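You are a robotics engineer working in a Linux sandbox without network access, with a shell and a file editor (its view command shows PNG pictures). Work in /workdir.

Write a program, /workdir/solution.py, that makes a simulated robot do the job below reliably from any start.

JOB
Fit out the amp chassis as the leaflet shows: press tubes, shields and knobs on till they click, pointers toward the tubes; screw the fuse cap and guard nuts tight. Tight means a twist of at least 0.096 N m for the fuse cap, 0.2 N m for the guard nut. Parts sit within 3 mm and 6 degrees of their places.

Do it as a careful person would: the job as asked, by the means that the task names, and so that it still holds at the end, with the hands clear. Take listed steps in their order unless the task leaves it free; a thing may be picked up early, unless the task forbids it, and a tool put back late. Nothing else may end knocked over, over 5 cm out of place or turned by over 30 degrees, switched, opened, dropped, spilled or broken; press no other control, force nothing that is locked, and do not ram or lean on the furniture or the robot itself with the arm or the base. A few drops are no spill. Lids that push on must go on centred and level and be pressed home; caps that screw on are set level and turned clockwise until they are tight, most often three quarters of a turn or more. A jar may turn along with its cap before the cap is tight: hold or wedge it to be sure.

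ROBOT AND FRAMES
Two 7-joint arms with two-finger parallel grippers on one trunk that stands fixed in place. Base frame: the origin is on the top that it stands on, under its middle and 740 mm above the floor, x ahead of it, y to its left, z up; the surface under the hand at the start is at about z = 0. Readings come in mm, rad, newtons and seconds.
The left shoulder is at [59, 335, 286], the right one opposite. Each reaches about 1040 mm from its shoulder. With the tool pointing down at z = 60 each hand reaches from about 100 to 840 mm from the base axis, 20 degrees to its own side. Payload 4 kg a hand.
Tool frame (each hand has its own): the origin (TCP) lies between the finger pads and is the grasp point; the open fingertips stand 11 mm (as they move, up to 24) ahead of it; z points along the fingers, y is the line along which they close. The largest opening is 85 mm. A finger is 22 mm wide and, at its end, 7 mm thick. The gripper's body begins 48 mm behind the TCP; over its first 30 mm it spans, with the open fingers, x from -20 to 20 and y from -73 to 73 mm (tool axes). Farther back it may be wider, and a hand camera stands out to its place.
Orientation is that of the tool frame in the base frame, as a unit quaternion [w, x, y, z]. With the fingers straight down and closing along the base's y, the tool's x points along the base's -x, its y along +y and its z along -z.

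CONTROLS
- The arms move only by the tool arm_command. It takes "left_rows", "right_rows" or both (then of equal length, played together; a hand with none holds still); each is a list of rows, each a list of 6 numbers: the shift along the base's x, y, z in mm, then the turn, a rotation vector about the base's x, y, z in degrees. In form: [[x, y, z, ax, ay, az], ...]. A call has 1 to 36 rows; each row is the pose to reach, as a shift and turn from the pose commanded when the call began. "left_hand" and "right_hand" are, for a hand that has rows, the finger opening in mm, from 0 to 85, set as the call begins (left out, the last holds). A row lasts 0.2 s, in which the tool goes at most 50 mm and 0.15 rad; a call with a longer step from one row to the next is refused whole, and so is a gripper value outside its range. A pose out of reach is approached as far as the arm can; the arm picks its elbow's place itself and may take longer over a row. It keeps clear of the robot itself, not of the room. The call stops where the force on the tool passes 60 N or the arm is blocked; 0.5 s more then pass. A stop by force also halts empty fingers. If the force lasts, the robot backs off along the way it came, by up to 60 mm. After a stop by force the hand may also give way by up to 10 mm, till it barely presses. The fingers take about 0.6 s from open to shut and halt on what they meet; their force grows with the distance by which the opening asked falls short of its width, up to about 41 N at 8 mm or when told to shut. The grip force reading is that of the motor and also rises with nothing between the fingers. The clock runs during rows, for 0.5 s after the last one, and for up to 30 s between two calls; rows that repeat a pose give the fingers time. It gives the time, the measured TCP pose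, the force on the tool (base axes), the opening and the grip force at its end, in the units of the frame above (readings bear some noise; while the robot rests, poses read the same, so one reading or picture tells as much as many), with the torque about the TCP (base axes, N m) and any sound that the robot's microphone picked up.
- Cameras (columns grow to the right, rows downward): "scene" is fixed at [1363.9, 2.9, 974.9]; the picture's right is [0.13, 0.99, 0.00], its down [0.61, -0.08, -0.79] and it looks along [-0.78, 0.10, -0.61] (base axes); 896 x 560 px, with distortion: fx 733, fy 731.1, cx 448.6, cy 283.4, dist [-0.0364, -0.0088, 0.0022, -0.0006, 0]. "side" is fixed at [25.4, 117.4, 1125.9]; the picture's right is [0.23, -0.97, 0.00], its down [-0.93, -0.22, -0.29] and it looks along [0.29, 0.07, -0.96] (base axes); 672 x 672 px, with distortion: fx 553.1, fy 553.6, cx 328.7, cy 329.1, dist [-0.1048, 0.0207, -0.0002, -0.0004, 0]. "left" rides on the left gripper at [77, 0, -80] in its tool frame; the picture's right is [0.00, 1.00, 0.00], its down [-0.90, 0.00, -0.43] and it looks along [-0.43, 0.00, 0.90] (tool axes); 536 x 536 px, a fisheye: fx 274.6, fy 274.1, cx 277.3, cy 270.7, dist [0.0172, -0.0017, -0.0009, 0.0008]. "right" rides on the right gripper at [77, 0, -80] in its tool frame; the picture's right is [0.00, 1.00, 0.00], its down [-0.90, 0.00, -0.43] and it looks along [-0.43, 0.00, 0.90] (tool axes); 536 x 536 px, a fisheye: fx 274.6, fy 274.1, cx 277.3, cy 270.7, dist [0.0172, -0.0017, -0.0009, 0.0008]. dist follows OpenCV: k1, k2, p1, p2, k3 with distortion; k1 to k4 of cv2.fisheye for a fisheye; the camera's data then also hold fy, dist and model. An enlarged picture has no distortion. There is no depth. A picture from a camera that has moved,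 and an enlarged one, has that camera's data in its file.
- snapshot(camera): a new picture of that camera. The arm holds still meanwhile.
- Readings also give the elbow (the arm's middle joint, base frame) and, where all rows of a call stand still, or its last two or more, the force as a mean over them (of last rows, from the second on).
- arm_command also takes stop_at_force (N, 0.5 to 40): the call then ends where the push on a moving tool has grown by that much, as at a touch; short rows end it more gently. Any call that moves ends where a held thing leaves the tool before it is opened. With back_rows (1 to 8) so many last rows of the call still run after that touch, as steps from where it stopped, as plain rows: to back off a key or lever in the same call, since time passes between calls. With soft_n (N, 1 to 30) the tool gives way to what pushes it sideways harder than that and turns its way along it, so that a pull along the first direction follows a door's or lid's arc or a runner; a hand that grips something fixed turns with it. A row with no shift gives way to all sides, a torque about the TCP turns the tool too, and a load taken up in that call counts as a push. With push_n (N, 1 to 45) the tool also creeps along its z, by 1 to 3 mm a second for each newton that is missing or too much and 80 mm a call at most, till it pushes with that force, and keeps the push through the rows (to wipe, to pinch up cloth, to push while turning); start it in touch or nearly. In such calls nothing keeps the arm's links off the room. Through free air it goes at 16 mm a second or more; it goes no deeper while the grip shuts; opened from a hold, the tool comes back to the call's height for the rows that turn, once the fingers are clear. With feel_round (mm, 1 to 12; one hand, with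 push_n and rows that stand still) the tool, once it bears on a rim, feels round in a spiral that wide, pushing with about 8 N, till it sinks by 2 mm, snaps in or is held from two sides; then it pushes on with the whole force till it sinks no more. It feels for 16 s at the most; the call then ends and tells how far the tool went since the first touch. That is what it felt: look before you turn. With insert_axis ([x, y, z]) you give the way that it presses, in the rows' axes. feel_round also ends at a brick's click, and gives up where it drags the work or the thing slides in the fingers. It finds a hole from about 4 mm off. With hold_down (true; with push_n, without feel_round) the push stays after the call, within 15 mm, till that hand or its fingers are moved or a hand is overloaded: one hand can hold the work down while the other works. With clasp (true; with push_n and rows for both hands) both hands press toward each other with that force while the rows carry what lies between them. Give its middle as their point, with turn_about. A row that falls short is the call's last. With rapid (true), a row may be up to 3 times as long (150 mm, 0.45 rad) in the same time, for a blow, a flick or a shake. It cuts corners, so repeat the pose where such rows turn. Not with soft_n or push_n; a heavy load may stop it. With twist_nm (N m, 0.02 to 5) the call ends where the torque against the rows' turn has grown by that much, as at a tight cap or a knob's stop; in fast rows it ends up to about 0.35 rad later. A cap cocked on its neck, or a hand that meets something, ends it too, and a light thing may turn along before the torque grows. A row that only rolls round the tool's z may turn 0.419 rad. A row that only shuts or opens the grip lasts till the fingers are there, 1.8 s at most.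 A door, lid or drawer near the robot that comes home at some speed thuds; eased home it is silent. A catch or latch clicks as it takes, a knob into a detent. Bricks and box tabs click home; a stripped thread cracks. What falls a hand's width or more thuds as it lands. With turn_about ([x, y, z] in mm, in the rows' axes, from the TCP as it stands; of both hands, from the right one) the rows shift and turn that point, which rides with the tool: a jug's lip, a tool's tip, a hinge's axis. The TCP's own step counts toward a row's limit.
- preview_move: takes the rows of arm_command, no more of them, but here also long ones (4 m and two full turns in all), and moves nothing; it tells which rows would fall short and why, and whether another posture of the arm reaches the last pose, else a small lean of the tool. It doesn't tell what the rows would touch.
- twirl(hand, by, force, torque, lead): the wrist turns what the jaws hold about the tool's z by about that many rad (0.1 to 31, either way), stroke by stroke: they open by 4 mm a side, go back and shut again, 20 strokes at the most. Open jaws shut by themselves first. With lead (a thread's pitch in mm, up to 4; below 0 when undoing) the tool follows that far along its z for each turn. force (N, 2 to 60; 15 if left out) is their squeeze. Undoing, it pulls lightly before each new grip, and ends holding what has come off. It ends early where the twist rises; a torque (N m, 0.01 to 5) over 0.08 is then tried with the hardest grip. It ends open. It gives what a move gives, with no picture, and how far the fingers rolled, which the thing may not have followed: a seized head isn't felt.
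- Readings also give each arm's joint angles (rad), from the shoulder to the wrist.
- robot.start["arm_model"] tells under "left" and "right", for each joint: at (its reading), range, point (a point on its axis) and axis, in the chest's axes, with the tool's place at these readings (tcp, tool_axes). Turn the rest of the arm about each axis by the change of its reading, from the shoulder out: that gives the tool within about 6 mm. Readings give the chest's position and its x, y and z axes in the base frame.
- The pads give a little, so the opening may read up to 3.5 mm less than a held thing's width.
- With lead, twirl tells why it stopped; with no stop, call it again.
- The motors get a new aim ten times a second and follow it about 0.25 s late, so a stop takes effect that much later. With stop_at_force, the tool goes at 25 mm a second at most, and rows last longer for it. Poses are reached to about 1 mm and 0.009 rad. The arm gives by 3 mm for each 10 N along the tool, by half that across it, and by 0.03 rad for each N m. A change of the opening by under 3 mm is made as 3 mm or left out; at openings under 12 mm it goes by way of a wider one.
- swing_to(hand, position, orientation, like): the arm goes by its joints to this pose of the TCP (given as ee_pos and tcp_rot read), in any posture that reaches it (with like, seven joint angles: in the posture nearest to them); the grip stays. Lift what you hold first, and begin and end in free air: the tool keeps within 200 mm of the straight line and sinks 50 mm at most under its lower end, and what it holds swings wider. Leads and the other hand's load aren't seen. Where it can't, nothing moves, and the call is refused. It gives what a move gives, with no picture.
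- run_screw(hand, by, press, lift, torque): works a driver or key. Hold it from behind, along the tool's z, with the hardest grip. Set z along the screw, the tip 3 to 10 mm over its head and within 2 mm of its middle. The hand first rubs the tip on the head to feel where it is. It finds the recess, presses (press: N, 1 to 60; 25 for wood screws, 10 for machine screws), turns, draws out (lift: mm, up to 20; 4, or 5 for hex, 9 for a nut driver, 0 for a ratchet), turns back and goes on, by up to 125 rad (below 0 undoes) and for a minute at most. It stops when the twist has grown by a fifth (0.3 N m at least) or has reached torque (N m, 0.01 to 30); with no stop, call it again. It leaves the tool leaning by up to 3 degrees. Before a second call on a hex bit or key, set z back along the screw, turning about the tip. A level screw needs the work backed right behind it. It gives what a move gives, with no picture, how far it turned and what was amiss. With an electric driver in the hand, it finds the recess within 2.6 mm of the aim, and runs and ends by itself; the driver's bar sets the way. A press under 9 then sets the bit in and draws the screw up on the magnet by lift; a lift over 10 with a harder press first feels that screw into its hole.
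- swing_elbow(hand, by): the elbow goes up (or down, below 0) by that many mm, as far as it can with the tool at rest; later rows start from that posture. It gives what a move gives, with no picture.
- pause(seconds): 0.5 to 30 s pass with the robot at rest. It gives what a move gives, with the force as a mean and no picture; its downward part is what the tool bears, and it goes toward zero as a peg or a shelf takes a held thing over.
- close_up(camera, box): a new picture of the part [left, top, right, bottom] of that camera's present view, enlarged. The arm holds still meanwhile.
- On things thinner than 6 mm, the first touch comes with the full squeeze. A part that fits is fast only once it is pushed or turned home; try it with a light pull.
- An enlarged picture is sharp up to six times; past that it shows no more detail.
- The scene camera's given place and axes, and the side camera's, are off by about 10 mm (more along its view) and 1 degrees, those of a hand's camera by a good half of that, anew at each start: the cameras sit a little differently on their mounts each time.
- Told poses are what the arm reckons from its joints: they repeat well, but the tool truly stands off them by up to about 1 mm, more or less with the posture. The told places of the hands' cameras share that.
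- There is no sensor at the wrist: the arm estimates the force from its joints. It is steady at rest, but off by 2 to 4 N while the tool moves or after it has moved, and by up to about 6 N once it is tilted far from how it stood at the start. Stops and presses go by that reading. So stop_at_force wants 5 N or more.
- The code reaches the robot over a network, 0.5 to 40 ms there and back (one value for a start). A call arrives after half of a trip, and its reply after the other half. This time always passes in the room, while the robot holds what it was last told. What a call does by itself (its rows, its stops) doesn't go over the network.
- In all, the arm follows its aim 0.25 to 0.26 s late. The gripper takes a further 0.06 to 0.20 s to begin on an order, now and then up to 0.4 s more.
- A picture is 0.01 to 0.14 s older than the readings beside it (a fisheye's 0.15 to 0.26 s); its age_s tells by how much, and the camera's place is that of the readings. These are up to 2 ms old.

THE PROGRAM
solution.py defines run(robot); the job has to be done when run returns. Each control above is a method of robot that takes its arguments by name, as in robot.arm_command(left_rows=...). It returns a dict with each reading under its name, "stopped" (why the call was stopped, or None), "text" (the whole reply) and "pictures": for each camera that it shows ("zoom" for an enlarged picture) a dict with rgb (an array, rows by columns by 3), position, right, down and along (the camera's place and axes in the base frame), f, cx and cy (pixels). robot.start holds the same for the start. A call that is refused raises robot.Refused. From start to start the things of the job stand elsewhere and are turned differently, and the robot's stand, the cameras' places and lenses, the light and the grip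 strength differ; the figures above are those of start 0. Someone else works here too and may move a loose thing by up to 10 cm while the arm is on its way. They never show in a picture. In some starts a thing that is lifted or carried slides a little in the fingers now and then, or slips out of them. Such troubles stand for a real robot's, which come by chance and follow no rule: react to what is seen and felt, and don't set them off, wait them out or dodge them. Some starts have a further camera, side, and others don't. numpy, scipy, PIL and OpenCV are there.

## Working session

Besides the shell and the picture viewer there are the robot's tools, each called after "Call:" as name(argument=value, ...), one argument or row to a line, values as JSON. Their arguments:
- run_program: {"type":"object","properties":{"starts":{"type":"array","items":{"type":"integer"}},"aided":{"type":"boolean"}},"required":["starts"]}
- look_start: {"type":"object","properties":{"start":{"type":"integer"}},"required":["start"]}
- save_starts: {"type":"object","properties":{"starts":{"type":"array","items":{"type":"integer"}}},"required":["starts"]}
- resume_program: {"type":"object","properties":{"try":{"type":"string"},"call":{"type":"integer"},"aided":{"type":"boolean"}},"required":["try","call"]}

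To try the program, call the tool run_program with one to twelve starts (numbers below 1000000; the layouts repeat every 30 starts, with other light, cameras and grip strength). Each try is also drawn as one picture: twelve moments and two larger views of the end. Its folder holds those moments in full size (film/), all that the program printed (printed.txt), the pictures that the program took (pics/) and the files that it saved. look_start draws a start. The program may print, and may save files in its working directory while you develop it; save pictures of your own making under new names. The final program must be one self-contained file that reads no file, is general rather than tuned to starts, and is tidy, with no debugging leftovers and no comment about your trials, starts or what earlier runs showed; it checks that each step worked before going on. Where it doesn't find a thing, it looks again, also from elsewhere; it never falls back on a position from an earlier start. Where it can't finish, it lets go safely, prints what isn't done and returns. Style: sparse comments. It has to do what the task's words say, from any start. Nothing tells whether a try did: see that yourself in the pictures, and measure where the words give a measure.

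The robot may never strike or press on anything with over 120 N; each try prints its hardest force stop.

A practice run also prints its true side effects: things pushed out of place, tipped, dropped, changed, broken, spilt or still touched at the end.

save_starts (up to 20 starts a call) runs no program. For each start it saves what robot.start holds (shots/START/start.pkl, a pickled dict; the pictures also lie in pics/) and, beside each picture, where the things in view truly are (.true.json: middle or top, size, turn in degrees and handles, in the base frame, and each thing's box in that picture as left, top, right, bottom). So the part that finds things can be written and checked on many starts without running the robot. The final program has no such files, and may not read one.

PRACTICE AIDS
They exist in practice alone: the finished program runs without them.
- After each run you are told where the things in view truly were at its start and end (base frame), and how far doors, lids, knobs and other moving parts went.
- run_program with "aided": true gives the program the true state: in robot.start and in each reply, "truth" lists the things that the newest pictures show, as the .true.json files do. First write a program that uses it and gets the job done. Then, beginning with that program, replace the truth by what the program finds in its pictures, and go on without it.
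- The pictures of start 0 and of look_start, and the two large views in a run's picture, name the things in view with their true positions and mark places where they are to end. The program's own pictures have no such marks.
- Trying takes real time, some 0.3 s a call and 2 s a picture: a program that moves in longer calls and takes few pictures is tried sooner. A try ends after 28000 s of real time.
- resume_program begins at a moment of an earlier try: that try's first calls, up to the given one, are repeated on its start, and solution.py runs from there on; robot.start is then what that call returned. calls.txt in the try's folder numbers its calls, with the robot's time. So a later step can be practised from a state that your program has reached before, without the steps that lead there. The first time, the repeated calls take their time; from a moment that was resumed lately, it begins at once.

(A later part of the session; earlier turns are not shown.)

```bash
cd /workdir && cat dev/p4_arm.py dev/p5_sight.py
```

```text
# ---------------------------------------------------------------- arms

class Arm:
    """One arm with its gripper and camera: readings, moves, and ways that keep clear of the things."""

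    def __init__(self, cell, name):
        self.cell, self.name = cell, name
        self.side = 1 if name == "left" else -1
        self.kin = Kinematics(cell.now["arm_model"][name], vec(*cell.now["chest position"]))
        self.lens = {k: cell.now["pictures"][name][k] for k in ("f", "cx", "cy")}
        self.mount, self.offsets, self.shift = MOUNT, [], np.zeros(3)
        self.held = self.in_hand = self.gripped = None
        x, y, z = self.kin.shoulder
        self.column = Thing("column", frame((x, y, 0)), [post(0, z - 100, 50), post(z - 100, z + 45, 62)])
        Q = self.kin.postures(frame((130, 700 * self.side, 400), turn(UP, 90 * self.side) @ DOWN), (-20, 20))[0]
        self.parked = min(Q, key=lambda q: self.kin.forward(q)[0][3, 0] - 100 * q[1] + norm(q - self.q))

    def read(self, key):
        return np.array(self.cell.now[self.name + "_" + key], float)

    @property
    def told(self):
        w, *xyz = self.read("tcp_rot")
        return frame(self.read("ee_pos"), Rotation.from_quat([*xyz, w]).as_matrix())

    @property
    def bias(self):
        return self.shift + (np.mean(self.offsets, 0) if self.offsets else 0)

    @property
    def pose(self):
        return shifted(self.told, self.bias)

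    @property
    def q(self):
        return self.read("joint angles")

    @property
    def width(self):
        return float(self.read("width"))

    @property
    def load(self):
        return self.pose @ self.in_hand

    def balls(self):
        rows = hand_balls(round(min(self.width, 85)))
        if self.held:
            P = apply(self.in_hand, self.held.skin())
            rows = np.vstack([rows, np.column_stack([P, np.zeros(len(P))])])
        return rows[:, :3], rows[:, 3]

    def as_things(self, q):
        P, _, R = self.kin.forward(q)
        links = [Thing("link", axis_frame(a, b - a), [post(-25, norm(b - a) + 50, 52)])
                 for a, b in ((self.kin.shoulder, P[3]), (P[3], P[5]))]
        hand = [box(-53, 98, -46, 46, -170, -76), box(-20, 20, -75, 75, -110, 25), post(-360, -100, 52)]
        return [*links, Thing("hand", frame(P[7], R), hand)]

    @property
    def other(self):
        return self.cell.arms[self.side > 0]

    def aside(self):
        return self.as_things(self.parked)

    def obstacles(self, skip=None):
        return self.cell.besides(skip) + self.other.as_things(self.other.q)

    def link_gap(self, Q, things):
        P = self.kin.forward(Q)[0]
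        s = np.linspace(0, 1, 8)[:, None]
        wrist = P[..., 5:6, :] + (P[..., 7:, :] - P[..., 5:6, :]) * s[1:3]
        links = [P[..., 3:4, :] + (P[..., k:k + 1, :] - P[..., 3:4, :]) * part for k, part in ((1, s[:5]), (5, s))]
        things = [t for t in things if t is not self.column]
        return clearance(np.concatenate([*links, wrist], -2), vec(64, 60, 54, 50, 50, 64, 60, 54, 48, 45, 45, 50, 54, 48, 44), things, 40)

    def gap(self, Q, things):
        """The least gap between the arm with its load and the things, for each posture."""
        (P, _, R), (B, radii) = self.kin.forward(Q), self.balls()
        return np.minimum(clearance(B @ R.swapaxes(-1, -2) + P[..., 7:, :], radii, things), self.link_gap(Q, things))

    def posture(self, poses, things, near=None):
        """The best posture at the first pose from which the tool can go on through the others, and its cost."""
        Q, swing = self.kin.postures(poses[0])
        if not len(Q) or not self.kin.spans(np.array(poses)).all():
            return None, np.inf
        slack, ok, follow = self.kin.slack(Q), np.ones(len(Q), bool), Q
        for T in poses[1:]:
            follow, reached = self.kin.track(follow, T)
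            slack, ok = np.minimum(slack, self.kin.slack(follow)), ok & reached
        ok &= slack > 0.1
        if ok.any():
            ok[ok] = np.minimum(self.link_gap(Q[ok], things), self.link_gap(follow[ok], things)) > 12
        if not ok.any():
            return None, np.inf
        away = np.abs(Q - (self.q if near is None else near))
        cost = 0.6 * swing + 0.25 * away.max(1) + 0.08 * away.sum(1) + 3 * np.maximum(0, 0.4 - slack) + 2 * (Q[:, 1] < -0.5)
        best = np.where(ok, cost, np.inf).argmin()
        return self.kin.track(Q[best], poses[0])[0], cost[best]

    def route(self, goal):
        """Postures, joined by straight lines in the joints, that lead to the goal, or None; trees grow from both ends."""
        things, ends, rng = self.obstacles(), np.array([self.q, goal]), self.cell.rng
        tight = self.gap(ends, things)

        def advance(a, b):
            Q = np.linspace(a, b, int(np.abs(b - a).sum() / 0.05) + 2)
            need = np.minimum((tight - 2 + 25 * np.abs(Q[:, None] - ends).sum(2)).min(1), 20)
            for k in range(1, len(Q), 24):
                blocked = self.gap(Q[k:k + 24], things) < need[k:k + 24]
                if blocked.any():
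                    return Q[max(k + blocked.argmax() - 4, 0)]
            return b

        def moved(q, shift):
            P, _, R = self.kin.forward(q)
            for s in (0.33, 0.67, 1):
                q = self.kin.track(q, frame(P[7] + shift * s, R))[0]
            return q

        trees = [[[q]] for q in ends]
        for k in range(600):
            own, other = trees[k % 2], trees[1 - k % 2]
            if k < 9:
                aim = moved(own[0][0], UP * (0, 60, 130, 220, 300)[(k + 1) // 2])
            elif k % 3 == 0:
                aim = moved(own[rng.integers(len(own))][-1], rng.normal((0, 0, 80), 80))
            else:
                aim = ends[0] + rng.random(7) * (ends[1] - ends[0]) + rng.normal(size=7) * min(k / 100, 1.5)
            aim = np.clip(aim, self.kin.low + 0.1, self.kin.high - 0.1)
            way = min(own, key=lambda way: norm(way[-1] - aim))
            own.append(way := [*way, advance(way[-1], aim)])
            back = min(other, key=lambda back: norm(back[-1] - way[-1]))
            other.append(back := [*back, advance(back[-1], way[-1])])
            if back[-1] is way[-1]:
                way, short = (way + back[-2::-1])[::-1 if k % 2 else 1], [0]
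                while (i := short[-1]) < len(way) - 1:
                    short.append(next(j for j in range(len(way) - 1, i, -1) if j == i + 1 or advance(way[i], way[j]) is way[j]))
                return [way[i] for i in short[1:]]
        return None

    def travel(self, goal):
        if goal is None:
            raise Trouble(f"the {self.name} arm does not reach there")
        if not (way := self.route(goal)):
            raise Trouble(f"the {self.name} arm finds no free way")
        self.follow(way)

    def follow(self, way):
        for q in way:
            self.swing(q)

    def swing(self, goal):
        start = self.q
        if np.abs(goal - start).max() < 0.01:
            return
        P, _, R = self.kin.forward(np.linspace(start, goal, 13))
        path = P[:, 7]
        if norm(path - np.linspace(path[0], path[-1], 13)).max() > 160 or path[:, 2].min() < path[::12, 2].min() - 35:
            self.swing((start + goal) / 2)
            return self.swing(goal)
        *xyz, w = Rotation.from_matrix(R[-1]).as_quat()
        self.cell.call("swing_to", hand=self.name, position=(path[-1] - self.bias).tolist(), orientation=[w, *xyz], like=goal.tolist())
        if self.held and self.width < self.gripped - 3:
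            raise Trouble(f"the {self.held.kind} slipped out of the fingers")
        if norm(self.kin.forward(self.q)[0][3] - P[-1, 3]) > 90 or norm(self.pose[:3, 3] - path[-1]) > 12:
            raise Trouble(f"the {self.name} arm stopped on its way")

    def command(self, rows, width=None, **options):
        if width is not None:
            options[self.name + "_hand"] = float(np.clip(width, 0, 85))
        return self.cell.call("arm_command", **{self.name + "_rows": np.array(rows, float).tolist()}, **options)

    def through(self, poses, width=None, **options):
        """Move the tool through poses, one to a row; with a width, the fingers go there first."""
        now = self.pose
        rows = [np.r_[T[:3, 3] - now[:3, 3], np.degrees(rotvec(T[:3, :3] @ now[:3, :3].T))] for T in poses]
        return self.command([np.zeros(6)] * (0 if width is None else 3) + rows, width, **options)

    def line(self, T, step=40, **options):
        now = self.pose
        n = min(int(max(norm(T[:3, 3] - now[:3, 3]) / step, norm(rotvec(T[:3, :3] @ now[:3, :3].T)) / 0.14)) + 1, 33)
        return self.through([blend(now, T, (k + 1) / n) for k in range(n)], **options)

    def settle(self, T):
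        self.line(T)
        if norm(self.pose[:3, 3] - T[:3, 3]) > 0.25:
            self.line(T)

    def grip(self, width):
        if abs(width - self.width) > 2:
            self.command([[0] * 6], width)

    def sink(self, height):
        """Lower the held part till it touches something or its foot is at the height; how far above that it stays."""
        for _ in range(2):
            if self.load[2, 3] - height > 0.6:
                self.line(lifted(self.pose, height - self.load[2, 3]), step=2, stop_at_force=6)
        return self.load[2, 3] - height

    def press(self, most):
        """Push straight down, harder and harder, till a click is heard; then ease off."""
        z, start = self.pose[:3, 2], self.read("force")[2]
        give = np.r_[-0.15 * (UP + z * z[2]), 0, 0, 0]
        for _ in range(int(most / 4) + 3):
            if self.cell.clicked or self.read("force")[2] - start > most:
                break
            self.command([2 * give, 4 * give])
        self.command([-give * max(self.read("force")[2] - start, 0)])

    def picture(self, target, half=135):
        """An enlarged picture round a point, half a box wide in the camera's pixels."""
        X = apply(inv(self.pose @ self.mount), target)
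        middle = vec(self.lens["cx"], self.lens["cy"]) + self.lens["f"] * np.arctan2(norm(X[:2]), X[2]) * unit(X[:2])
        u, v = np.clip(middle, half + 50, 486 - half).astype(int).tolist()
        shot = self.cell.call("close_up", camera=self.name, box=[u - half, v - half, u + half, v + half])["pictures"]["zoom"]
        axes = Rotation.from_matrix(np.column_stack([shot["right"], shot["down"], shot["along"]])).as_matrix()
        tool = frame(shot["position"], axes) @ inv(MOUNT)
        self.offsets = self.offsets[-30:] + [tool[:3, 3] - self.told[:3, 3]]
        return View(shot["rgb"], shot["f"], vec(shot["cx"], shot["cy"]), shifted(tool, self.shift), self.mount, X[2], self.width)

    def look(self, targets, distance, earlier=(), half=135):
        """Pictures of the points, each from a side unlike the ones before."""
        self.cell.make_way(self)
        views, things, (B, radii) = [], self.obstacles(), self.balls()
        choices = np.array(list(itertools.product(range(0, 360, 24), (-14, 2, 18), (0, 50, 120))), float)
        R = spin(2, np.radians(choices[:, 0])) @ spin(1, np.radians(choices[:, 1])) @ DOWN
        sight = R @ MOUNT[:3, :3] @ vec(0, np.sin(AIM), np.cos(AIM))
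        for target in np.array(targets, float):
            eyes = target - sight * (distance + choices[:, 2:])
            places = eyes - R @ MOUNT[:3, 3]
            others = [t for t in things if t.distance(target[None]) > 4]
            hidden = clearance(target - sight[:, None] * np.arange(20, 200, 12)[:, None], 0, others) < 5
            cost = choices[:, 2] / 70 + 4 * hidden + angle(R[:, :, 0], self.pose[:3, 0]) / 200
            for view in [*earlier, *views]:
                cost += 3 * np.exp(-(angle(eyes - target, view.eye - target) / 24) ** 2)
                cost += 0.4 * np.exp(-(angle(R[:, :, 0], view.tool[:3, 0]) / 40) ** 2)
            options = []
            for k in np.argsort(cost):
                if clearance((B @ R[k].T + places[k])[None], radii, things)[0] > 22:
                    q, effort = self.posture([frame(places[k], R[k])], things)
                    options += [(cost[k] + effort, q)] * (q is not None)
                if len(options) == 8:
                    break
            for _, q in sorted(options, key=lambda option: option[0])[:3]:
                if way := self.route(q):
                    self.follow(way)
                    views.append(self.picture(target, half))
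                    break
        return views


# ---------------------------------------------------------------- sight

# A small U-Net that marks, for each layer, the pixels inside that layer's outlines.
# Each step has a kind (fold down, residual, up, plain, output), a kernel size and a number of channels.
NETWORK = [("d", 3, 24), ("r", 3, 24), ("d", 1, 40), ("r", 3, 40), ("d", 1, 64), ("r", 3, 64), ("d", 1, 80),
           ("r", 3, 80), ("r", 3, 80), ("r", 3, 80), ("u", 1, 64), ("r", 3, 64), ("r", 3, 64), ("u", 1, 40),
           ("r", 3, 40), ("r", 3, 40), ("p", 1, 72), ("o", 1, len(LAYERS))]


def quarter_turn(n):
    """How n channels trade places when the picture turns by a quarter."""
    k = np.arange(n)
    return np.where((k < 8) | (n < 20), k, k // 4 * 4 + (k + 1) % 4)


@functools.cache
def weights():
    """Kernels and biases; weights that a quarter turn maps onto each other are stored once."""
    data, out, before = io.BytesIO(lzma.decompress(base64.b85decode("".join(WEIGHTS.split())))), [], 3
    for kind, size, n in NETWORK:
        order = quarter_turn(before)
        if kind == "d":
            order = np.rot90(np.arange(4 * before).reshape(2, 2, before))[..., order].ravel()
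        index = first = np.arange(size * size * len(order) * n).reshape(size, size, -1, n)
        for _ in range(3):
            index = np.rot90(index)[:, :, order][..., quarter_turn(n)]
            first = np.minimum(first, index)
        slot = np.unique(first.ravel(), return_inverse=True)[1].reshape(size * size, -1, n)
        scale, *bias = np.frombuffer(data.read(4 * n + 4), "<f4")
        out.append((np.frombuffer(data.read(slot.max() + 1), np.int8)[slot] * scale, np.array(bias)))
        before = n
    return out


def segment(rgb):
    x, skips = np.sqrt(rgb.astype(np.float32) / 255) * 4 - 2, []
    for (kind, size, n), (kernel, bias) in zip(NETWORK, weights()):
        if kind == "d":
            skips.append(x)
            x = np.dstack([x[i::2, j::2] for i in (0, 1) for j in (0, 1)])
        side = len(x)
        wide = side + size - 1
        flat = np.pad(x, ((size // 2, size // 2 + 1), (size // 2, size // 2), (0, 0))).reshape(-1, x.shape[2])
        y = bias + sum(flat[k // size * wide + k % size:][:side * wide] @ w for k, w in enumerate(kernel))
        y = y.reshape(side, wide, n)[:, :side]
        if kind == "u":
            x = cv2.resize(y, None, fx=2, fy=2) + skips.pop()
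        else:
            x = y if kind == "o" else np.maximum(y + x if kind == "r" else y, 0)
    return dict(zip(LAYERS, np.ascontiguousarray(x.transpose(2, 0, 1))))


class View:
    """The network's layers for one enlarged picture, with the poses of the tool and its camera."""

    def __init__(self, rgb, f, centre, tool, mount, depth, width, grain=0.85):
        side = 16 * round(len(rgb) * np.clip(depth / f / grain, 0.2, 1.6) / 16)
        self.finer = functools.cache(lambda: type(self)(rgb, f, centre, tool, mount, depth, width, 0.47)) if depth / f < 0.7 else None
        self.layers = segment(cv2.resize(rgb, (side, side), interpolation=cv2.INTER_AREA if side < len(rgb) else cv2.INTER_LINEAR))
        self.size = side // 4
        self.f, self.c = f * self.size / len(rgb), centre * self.size / len(rgb) - 0.5
        self.tool, self.pose = tool, tool @ mount
        balls = hand_balls(round(min(width, 85)))
        balls = balls[(balls[:, 2] > -100) & (np.abs(balls[:, 0]) < 30)]
        P = apply(tool, balls[:, :3])
        uv, r = self.project(P), (balls[:, 3] + 6) * self.f / self.depth(P)
        rise = r[:, None] ** 2 - (np.arange(self.size) - uv[:, :1]) ** 2
        self.hand_top = np.where(rise > 0, uv[:, 1:] - np.sqrt(np.abs(rise)), self.size).min(0)

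    def suited(self, kind):
        return self.finer() if kind in SMALL and self.finer else self

    @property
    def eye(self):
        return self.pose[:3, 3]

    def depth(self, P):
        return (P - self.eye) @ self.pose[:3, 2]

    def project(self, P):
        X = (P - self.eye) @ self.pose[:3, :3]
        return X[..., :2] / np.maximum(X[..., 2:], 0.1) * self.f + self.c

    def rays(self, uv):
        return np.insert((uv - self.c) / self.f, 2, 1, -1) @ self.pose[:3, :3].T

    def shows(self, uv, past_hand=False):
        inside = (np.abs(uv - self.size / 2 + 0.5) < self.size / 2 - 2).all(-1)
        return inside & (past_hand | (uv[..., 1] < self.hand_top[np.clip(uv[..., 0], 0, self.size - 1).astype(int)]))

    def chance(self, layer, uv):
        flat = uv.reshape(-1, 2).astype(np.float32)
        grid = np.resize(flat, (len(flat) // 256 + 1, 256, 2))
        logit = cv2.remap(self.layers[layer], grid, None, cv2.INTER_LINEAR, borderMode=cv2.BORDER_REPLICATE)
        return expit(logit.ravel()[:len(flat)].reshape(uv.shape[:-1]))

    def edges(self, thing, reach, past_hand=False):
        """Rows along each outline: a point, its outward way, how far out the edge lies, its weight and the most it could weigh."""
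        rows = [np.zeros((0, 9))]
        for layer, points in PIECES[thing.kind]:
            P = apply(thing.pose, points)
            P = P[self.depth(P) > 30]
            uv = self.project(P)
            if len(P) < 3 or not self.shows(uv, True).any():
                continue
            a = cv2.convexHull(uv.astype(np.float32), returnPoints=False)[:, 0]
            b = np.roll(a, -1)
            length = norm(uv[b] - uv[a])
            end = np.cumsum(length)
            s = np.arange(0.5, end[-1], max(1.5, end[-1] / 90))
            k = np.searchsorted(end, s)
            X = P[b[k]] + (P[a[k]] - P[b[k]]) * ((end[k] - s) / length[k])[:, None]
            at, normal, mm = self.project(X), unit(uv[b] - uv[a])[k, ::-1] * (1, -1), self.depth(X) / self.f
            steps = np.linspace(-1, 1, 17) * np.maximum(reach / mm, 2)[:, None]
            chance = self.chance(layer, at[:, None] + normal[:, None] * steps[..., None])
            drop = np.maximum(-np.diff(chance), 0)
            peak = drop ** 3 + 1e-15
            offset = np.sum(peak * (steps[:, 1:] + steps[:, :-1]) / 2, 1) / peak.sum(1)
            clear = np.minimum(2.2 * drop.max(1) / (steps[:, 1] - steps[:, 0]), drop.sum(1))
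            outward = np.column_stack([normal, -np.sum(normal * (at - self.c), 1) / self.f]) @ self.pose[:3, :3].T
            trust = np.full(len(X), LAYER_TRUST.get(layer, 1))
            rows.append(np.column_stack([X, outward, offset * mm, trust * clear ** 2, trust])[self.shows(at, past_hand)])
        return rows


SWELL = 3
LAYER_TRUST = {"foot": 0.5, "top": 0.7, "deck": 0.15}
SMALL = ("guard nut", "fuse cap", "fuse", "knob")
FREE, FLAT = vec(30, 30, 30, 1, 1, 1), vec(30, 30, 0.01, 1e-5, 1e-5, 1)


def nudged(T, step, about):
    R = turn(step[3:])
    return frame(about + step[:3] + R @ (T[:3, 3] - about), R @ T[:3, :3])


def fit(thing, views, spread=FREE, axes=np.eye(3), reaches=(9, 7, 5, 4, 3, 3), past_hand=False, arm=None):
    """Move the thing onto its outlines, by about the spread at most (mm and rad, in the axes); with an arm, also find its camera's mount."""
    prior = 1 / np.r_[spread, vec(10, 10, 10, 0.02, 0.02, 0.02) if arm else np.full(6, 1e-7)] ** 2
    total = np.zeros(12)
    for reach in reaches:
        middle, blocks = thing.middle, []
        for view in views:
            for rows in view.edges(thing, reach, past_hand):
                X, m, R, weight = rows[:, :3], rows[:, 3:6], view.tool[:3, :3], rows[:, 7:8]
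                J = np.hstack([m @ axes, np.cross(X - middle, m) @ axes, -m @ R, -np.cross(X - view.eye, m) @ R, rows[:, 6:7]])
                # An outline may come out a little too wide or too narrow all round.
                blocks.append(np.hstack([J - (weight * J).sum(0) / (weight.sum() + SWELL), weight]))
        J, offset, weight = np.split(np.vstack(blocks), (12, 13), 1)
        step = np.zeros((12, 1))
        for scale in (reach, reach / 3, reach / 6):
            W = J * weight / (1 + ((offset - J @ step) / scale) ** 2)
            step = np.linalg.solve(W.T @ J + np.diag(prior), W.T @ offset - (prior * total)[:, None])
        step = step[:, 0]
        total += step
        thing.pose = nudged(thing.pose, np.r_[axes @ step[:3], axes @ step[3:6]], middle)
        if arm:
            arm.mount = nudged(arm.mount, step[6:], arm.mount[:3, 3])
            for view in views:
                view.pose = view.tool @ arm.mount
    thing.sureness = np.mean(sorted(match(thing, view, past_hand) for view in views)[-max(2, len(views) // 2):])
    return thing


def match(thing, view, past_hand=False):
    """The share of the thing's outline that the view bears out."""
    offset, weight, most = np.vstack(view.edges(thing, 3, past_hand))[:, 6:].T
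    return np.sum(weight * np.exp(-(offset / 2) ** 2)) / (most.sum() + 2)


def evidence(views, layer, P):
    """How far the views agree that the points lie within the layer, from -1 to 1."""
    total, seen = 0, 0.3
    for view in views:
        uv = view.project(P)
        shown = view.shows(uv)
        total, seen = total + shown * (2 * view.chance(layer, uv) - 1), seen + shown
    return total / seen


def find_flat(kind, views, floor=0):
    """Where a thing that stands flat fits best, seen from above."""
    grid = np.dstack([*np.meshgrid(np.arange(0, 760, 6), np.arange(-900, 900, 6)), np.zeros((300, 127))])
    rest, layers = LEAFLET if kind == "leaflet" else frame((0, 0, floor)), collections.defaultdict(list)
    for layer, points in PIECES[kind]:
        layers[layer].append(apply(rest, points[points[:, 0] < 90] if kind == "leaflet" else points))
    maps = {layer: evidence(views, layer, grid + UP * pieces[0][:, 2].mean()).astype(np.float32) for layer, pieces in layers.items()}
    best = 0, None
    for yaw in range(-90, 270 if kind in ("chassis", "tube tray") else 90, 5):
        score = 0
        for layer, pieces in layers.items():
            stamp = np.zeros((101, 101), np.float32)
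            for P in pieces:
                cv2.fillConvexPoly(stamp, cv2.convexHull(np.int32((P @ turn(UP, -yaw))[:, :2] / 6 + 50.5)), 1)
            stamp = (2 * stamp - cv2.dilate(stamp, np.ones((5, 5)))) / np.sqrt(stamp.sum())
            score = score + cv2.filter2D(maps[layer] + 0.5 * (maps[layer] != 0), -1, stamp, borderType=cv2.BORDER_CONSTANT)
        if score.max() > best[0]:
            best = score.max(), flat_frame(*grid.reshape(-1, 3)[score.argmax(), :2], yaw) @ rest
    return Thing(kind, best[1]) if best[0] > 3 else None


def contrast(kind, p, R, views, depth):
    """For a batch of middles and turns of a part, how much more its layers hold that far inside its outlines than outside."""
    ways, middle, total = ring(1, 24)[:, :2], Thing(kind, np.eye(4)).middle, 0
    for (layer, points), view in itertools.product(PIECES[kind], views):
        uv = view.project((points[::1 + len(points) // 48] - middle) @ R.swapaxes(1, 2) + p[:, None])
        rim = np.take_along_axis(uv, (uv @ ways[::2].T).argmax(1)[..., None], 1).repeat(2, 1)
        rim, step = (rim + np.roll(rim, -1, 1)) / 2, ways * max(depth * view.f / view.depth(p[0]), 0.8)
        drop = view.chance(layer, rim - step) - view.chance(layer, rim + step)
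        total = total + LAYER_TRUST.get(layer, 1) * (drop * view.shows(rim)).mean(1)
    return total


def search(kind, centre, views):
    """The part, with its middle near the centre, that the views bear out best."""
    rng, middle = np.random.default_rng(0), Thing(kind, np.eye(4)).middle
    resting = [spin(2, np.radians(np.arange(0, 360, 20))) @ spin(1, np.radians(lean)) for lean, _ in RESTS[kind]]
    R = np.vstack([*resting, Rotation.random(200, rng).as_matrix()])
    R = R[np.argsort(-contrast(kind, np.tile(centre, (len(R), 1)), R, views, 4))]
    seeds = []
    for r in R:
        seeds += [r] * all(angle(r.T, other.T)[2 * (kind != "knob"):].max() > 35 for other in seeds[:12])
    p, R = np.tile(centre, (len(seeds[:12]), 1)), np.array(seeds[:12])
    for size, kept in ((1, 8), (0.7, 6), (0.5, 4), (0.35, 3), (0.25, 3)):
        noise = rng.normal(size=(len(p), 24, 6)) * size * (np.arange(24) > 0)[:, None]
        p, R = (p[:, None] + noise[..., :3] * (1.5, 1.5, 3)).reshape(-1, 3), turn(0.2 * noise[..., 3:].reshape(-1, 3)) @ R.repeat(24, 0)
        score = contrast(kind, p, R, views, 1.5 + 2 * size).reshape(-1, 24)
        best = (score.argmax(1) + 24 * np.arange(len(score)))[np.argsort(-score.max(1))[:kept]]
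        p, R = p[best], R[best]
    parts = [fit(Thing(kind, frame(at - r @ middle, r)), views, reaches=(6, 4, 3, 3, 3)) for at, r in zip(p, R)]
    part = max(parts, key=lambda part: part.sureness + 0.02 * part.axis[2])
    if kind == "fuse" and part.axis[2] < 0:
        part.pose = part.pose @ frame(2 * middle, DOWN)
    return part


# How a part rests: its lean, and the height of its middle over what it rests on.
RESTS = {"power tube": [(0, 49), (93.4, 16.2)], "rectifier": [(0, 53.8), (89.5, 17.2)], "preamp tube": [(0, 39), (90, 10.4)],
         "shield": [(0, 31.2), (90, 15.9)], "guard nut": [(0, 6.6), (90, 12.3)], "fuse cap": [(0, 11.6), (90, 12.1)],
         "fuse": [(0, 16), (90, 3.1)], "knob": [(0, 10.6)]}
STANDING = ("shield", "guard nut", "fuse cap", "knob", "guard")


def at_rest(part, views, ground):
    """The part put down exactly on the table, the felt or the deck, if it can be there and the views agree."""
    lean, options = angle(part.axis, UP), []
    for (rest, height), floor in itertools.product(RESTS[part.kind], (0, 8, DECK)):
        if abs(lean - rest) < 22 and abs(floor + height - part.middle[2]) < 7:
            step = np.r_[0, 0, floor + height - part.middle[2], unit(np.cross(UP, part.axis)) * np.radians(rest - lean)]
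            exact = fit(Thing(part.kind, nudged(part.pose, step, part.middle)), views, FLAT, reaches=(4, 3, 3))
            gaps = [clearance(P[None], 0, ground)[0] for P in (apply(exact.pose, exact.skin()), exact.middle[None] - height * UP)]
            stable = gaps[0] > -3 and gaps[1] < 1.5 if rest or part.kind in STANDING else floor == 8
            options += [exact] * bool(stable and exact.sureness > 0.85 * part.sureness)
    return max(options, key=lambda option: option.sureness, default=part)


def find_parts(kind, views, ground):
    """The parts of a kind that two or more of the views show."""
    if kind == "guard":
        guard = find_flat(kind, views, 8)
        return [guard] if guard and fit(guard, views, vec(30, 30, 9, 0.02, 0.02, 1), reaches=(18, 12, 8, 5, 4, 3)).sureness > 0.2 else []
    layer, heights, views = PIECES[kind][0][0], np.arange(2, 170, 1.5)[:, None], [view.suited(kind) for view in views]
    P = [np.zeros((0, 3))]
    for view in views:
        heat = expit(view.layers["core"]) * expit(view.layers[layer])
        uv = np.argwhere((heat > 0.08) & (heat == cv2.dilate(heat, np.ones((5, 5)))))[:, ::-1]
        P += [view.eye + ray * (heights - view.eye[2]) / min(ray[2], -0.3) for ray in view.rays(uv[view.shows(uv)])]
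    P = np.vstack(P)
    if not len(P):
        return []
    uv = np.array([view.project(P) for view in views])
    shown = np.array([view.shows(at) for view, at in zip(views, uv)])
    votes = np.array([np.sqrt(view.chance("core", at) * view.chance(layer, at)) for view, at in zip(views, uv)]) * shown
    found = []
    while (support := (votes.sum(0) - votes.max(0)) * (votes.sum(0) > 0.3 * shown.sum(0))).max() > 0.3:
        best = support.argmax()
        near = [views[k] for rank, k in enumerate(np.argsort(-votes[:, best])[:6]) if rank < 2 or votes[k, best] > 0.15]
        part = at_rest(search(kind, P[best], near), near, ground)
        votes *= norm(uv - uv[:, best:best + 1]) > 3.5
        if part.sureness > 0.2:
            found.append(part)
    return sorted(found, key=lambda part: -part.sureness)
```

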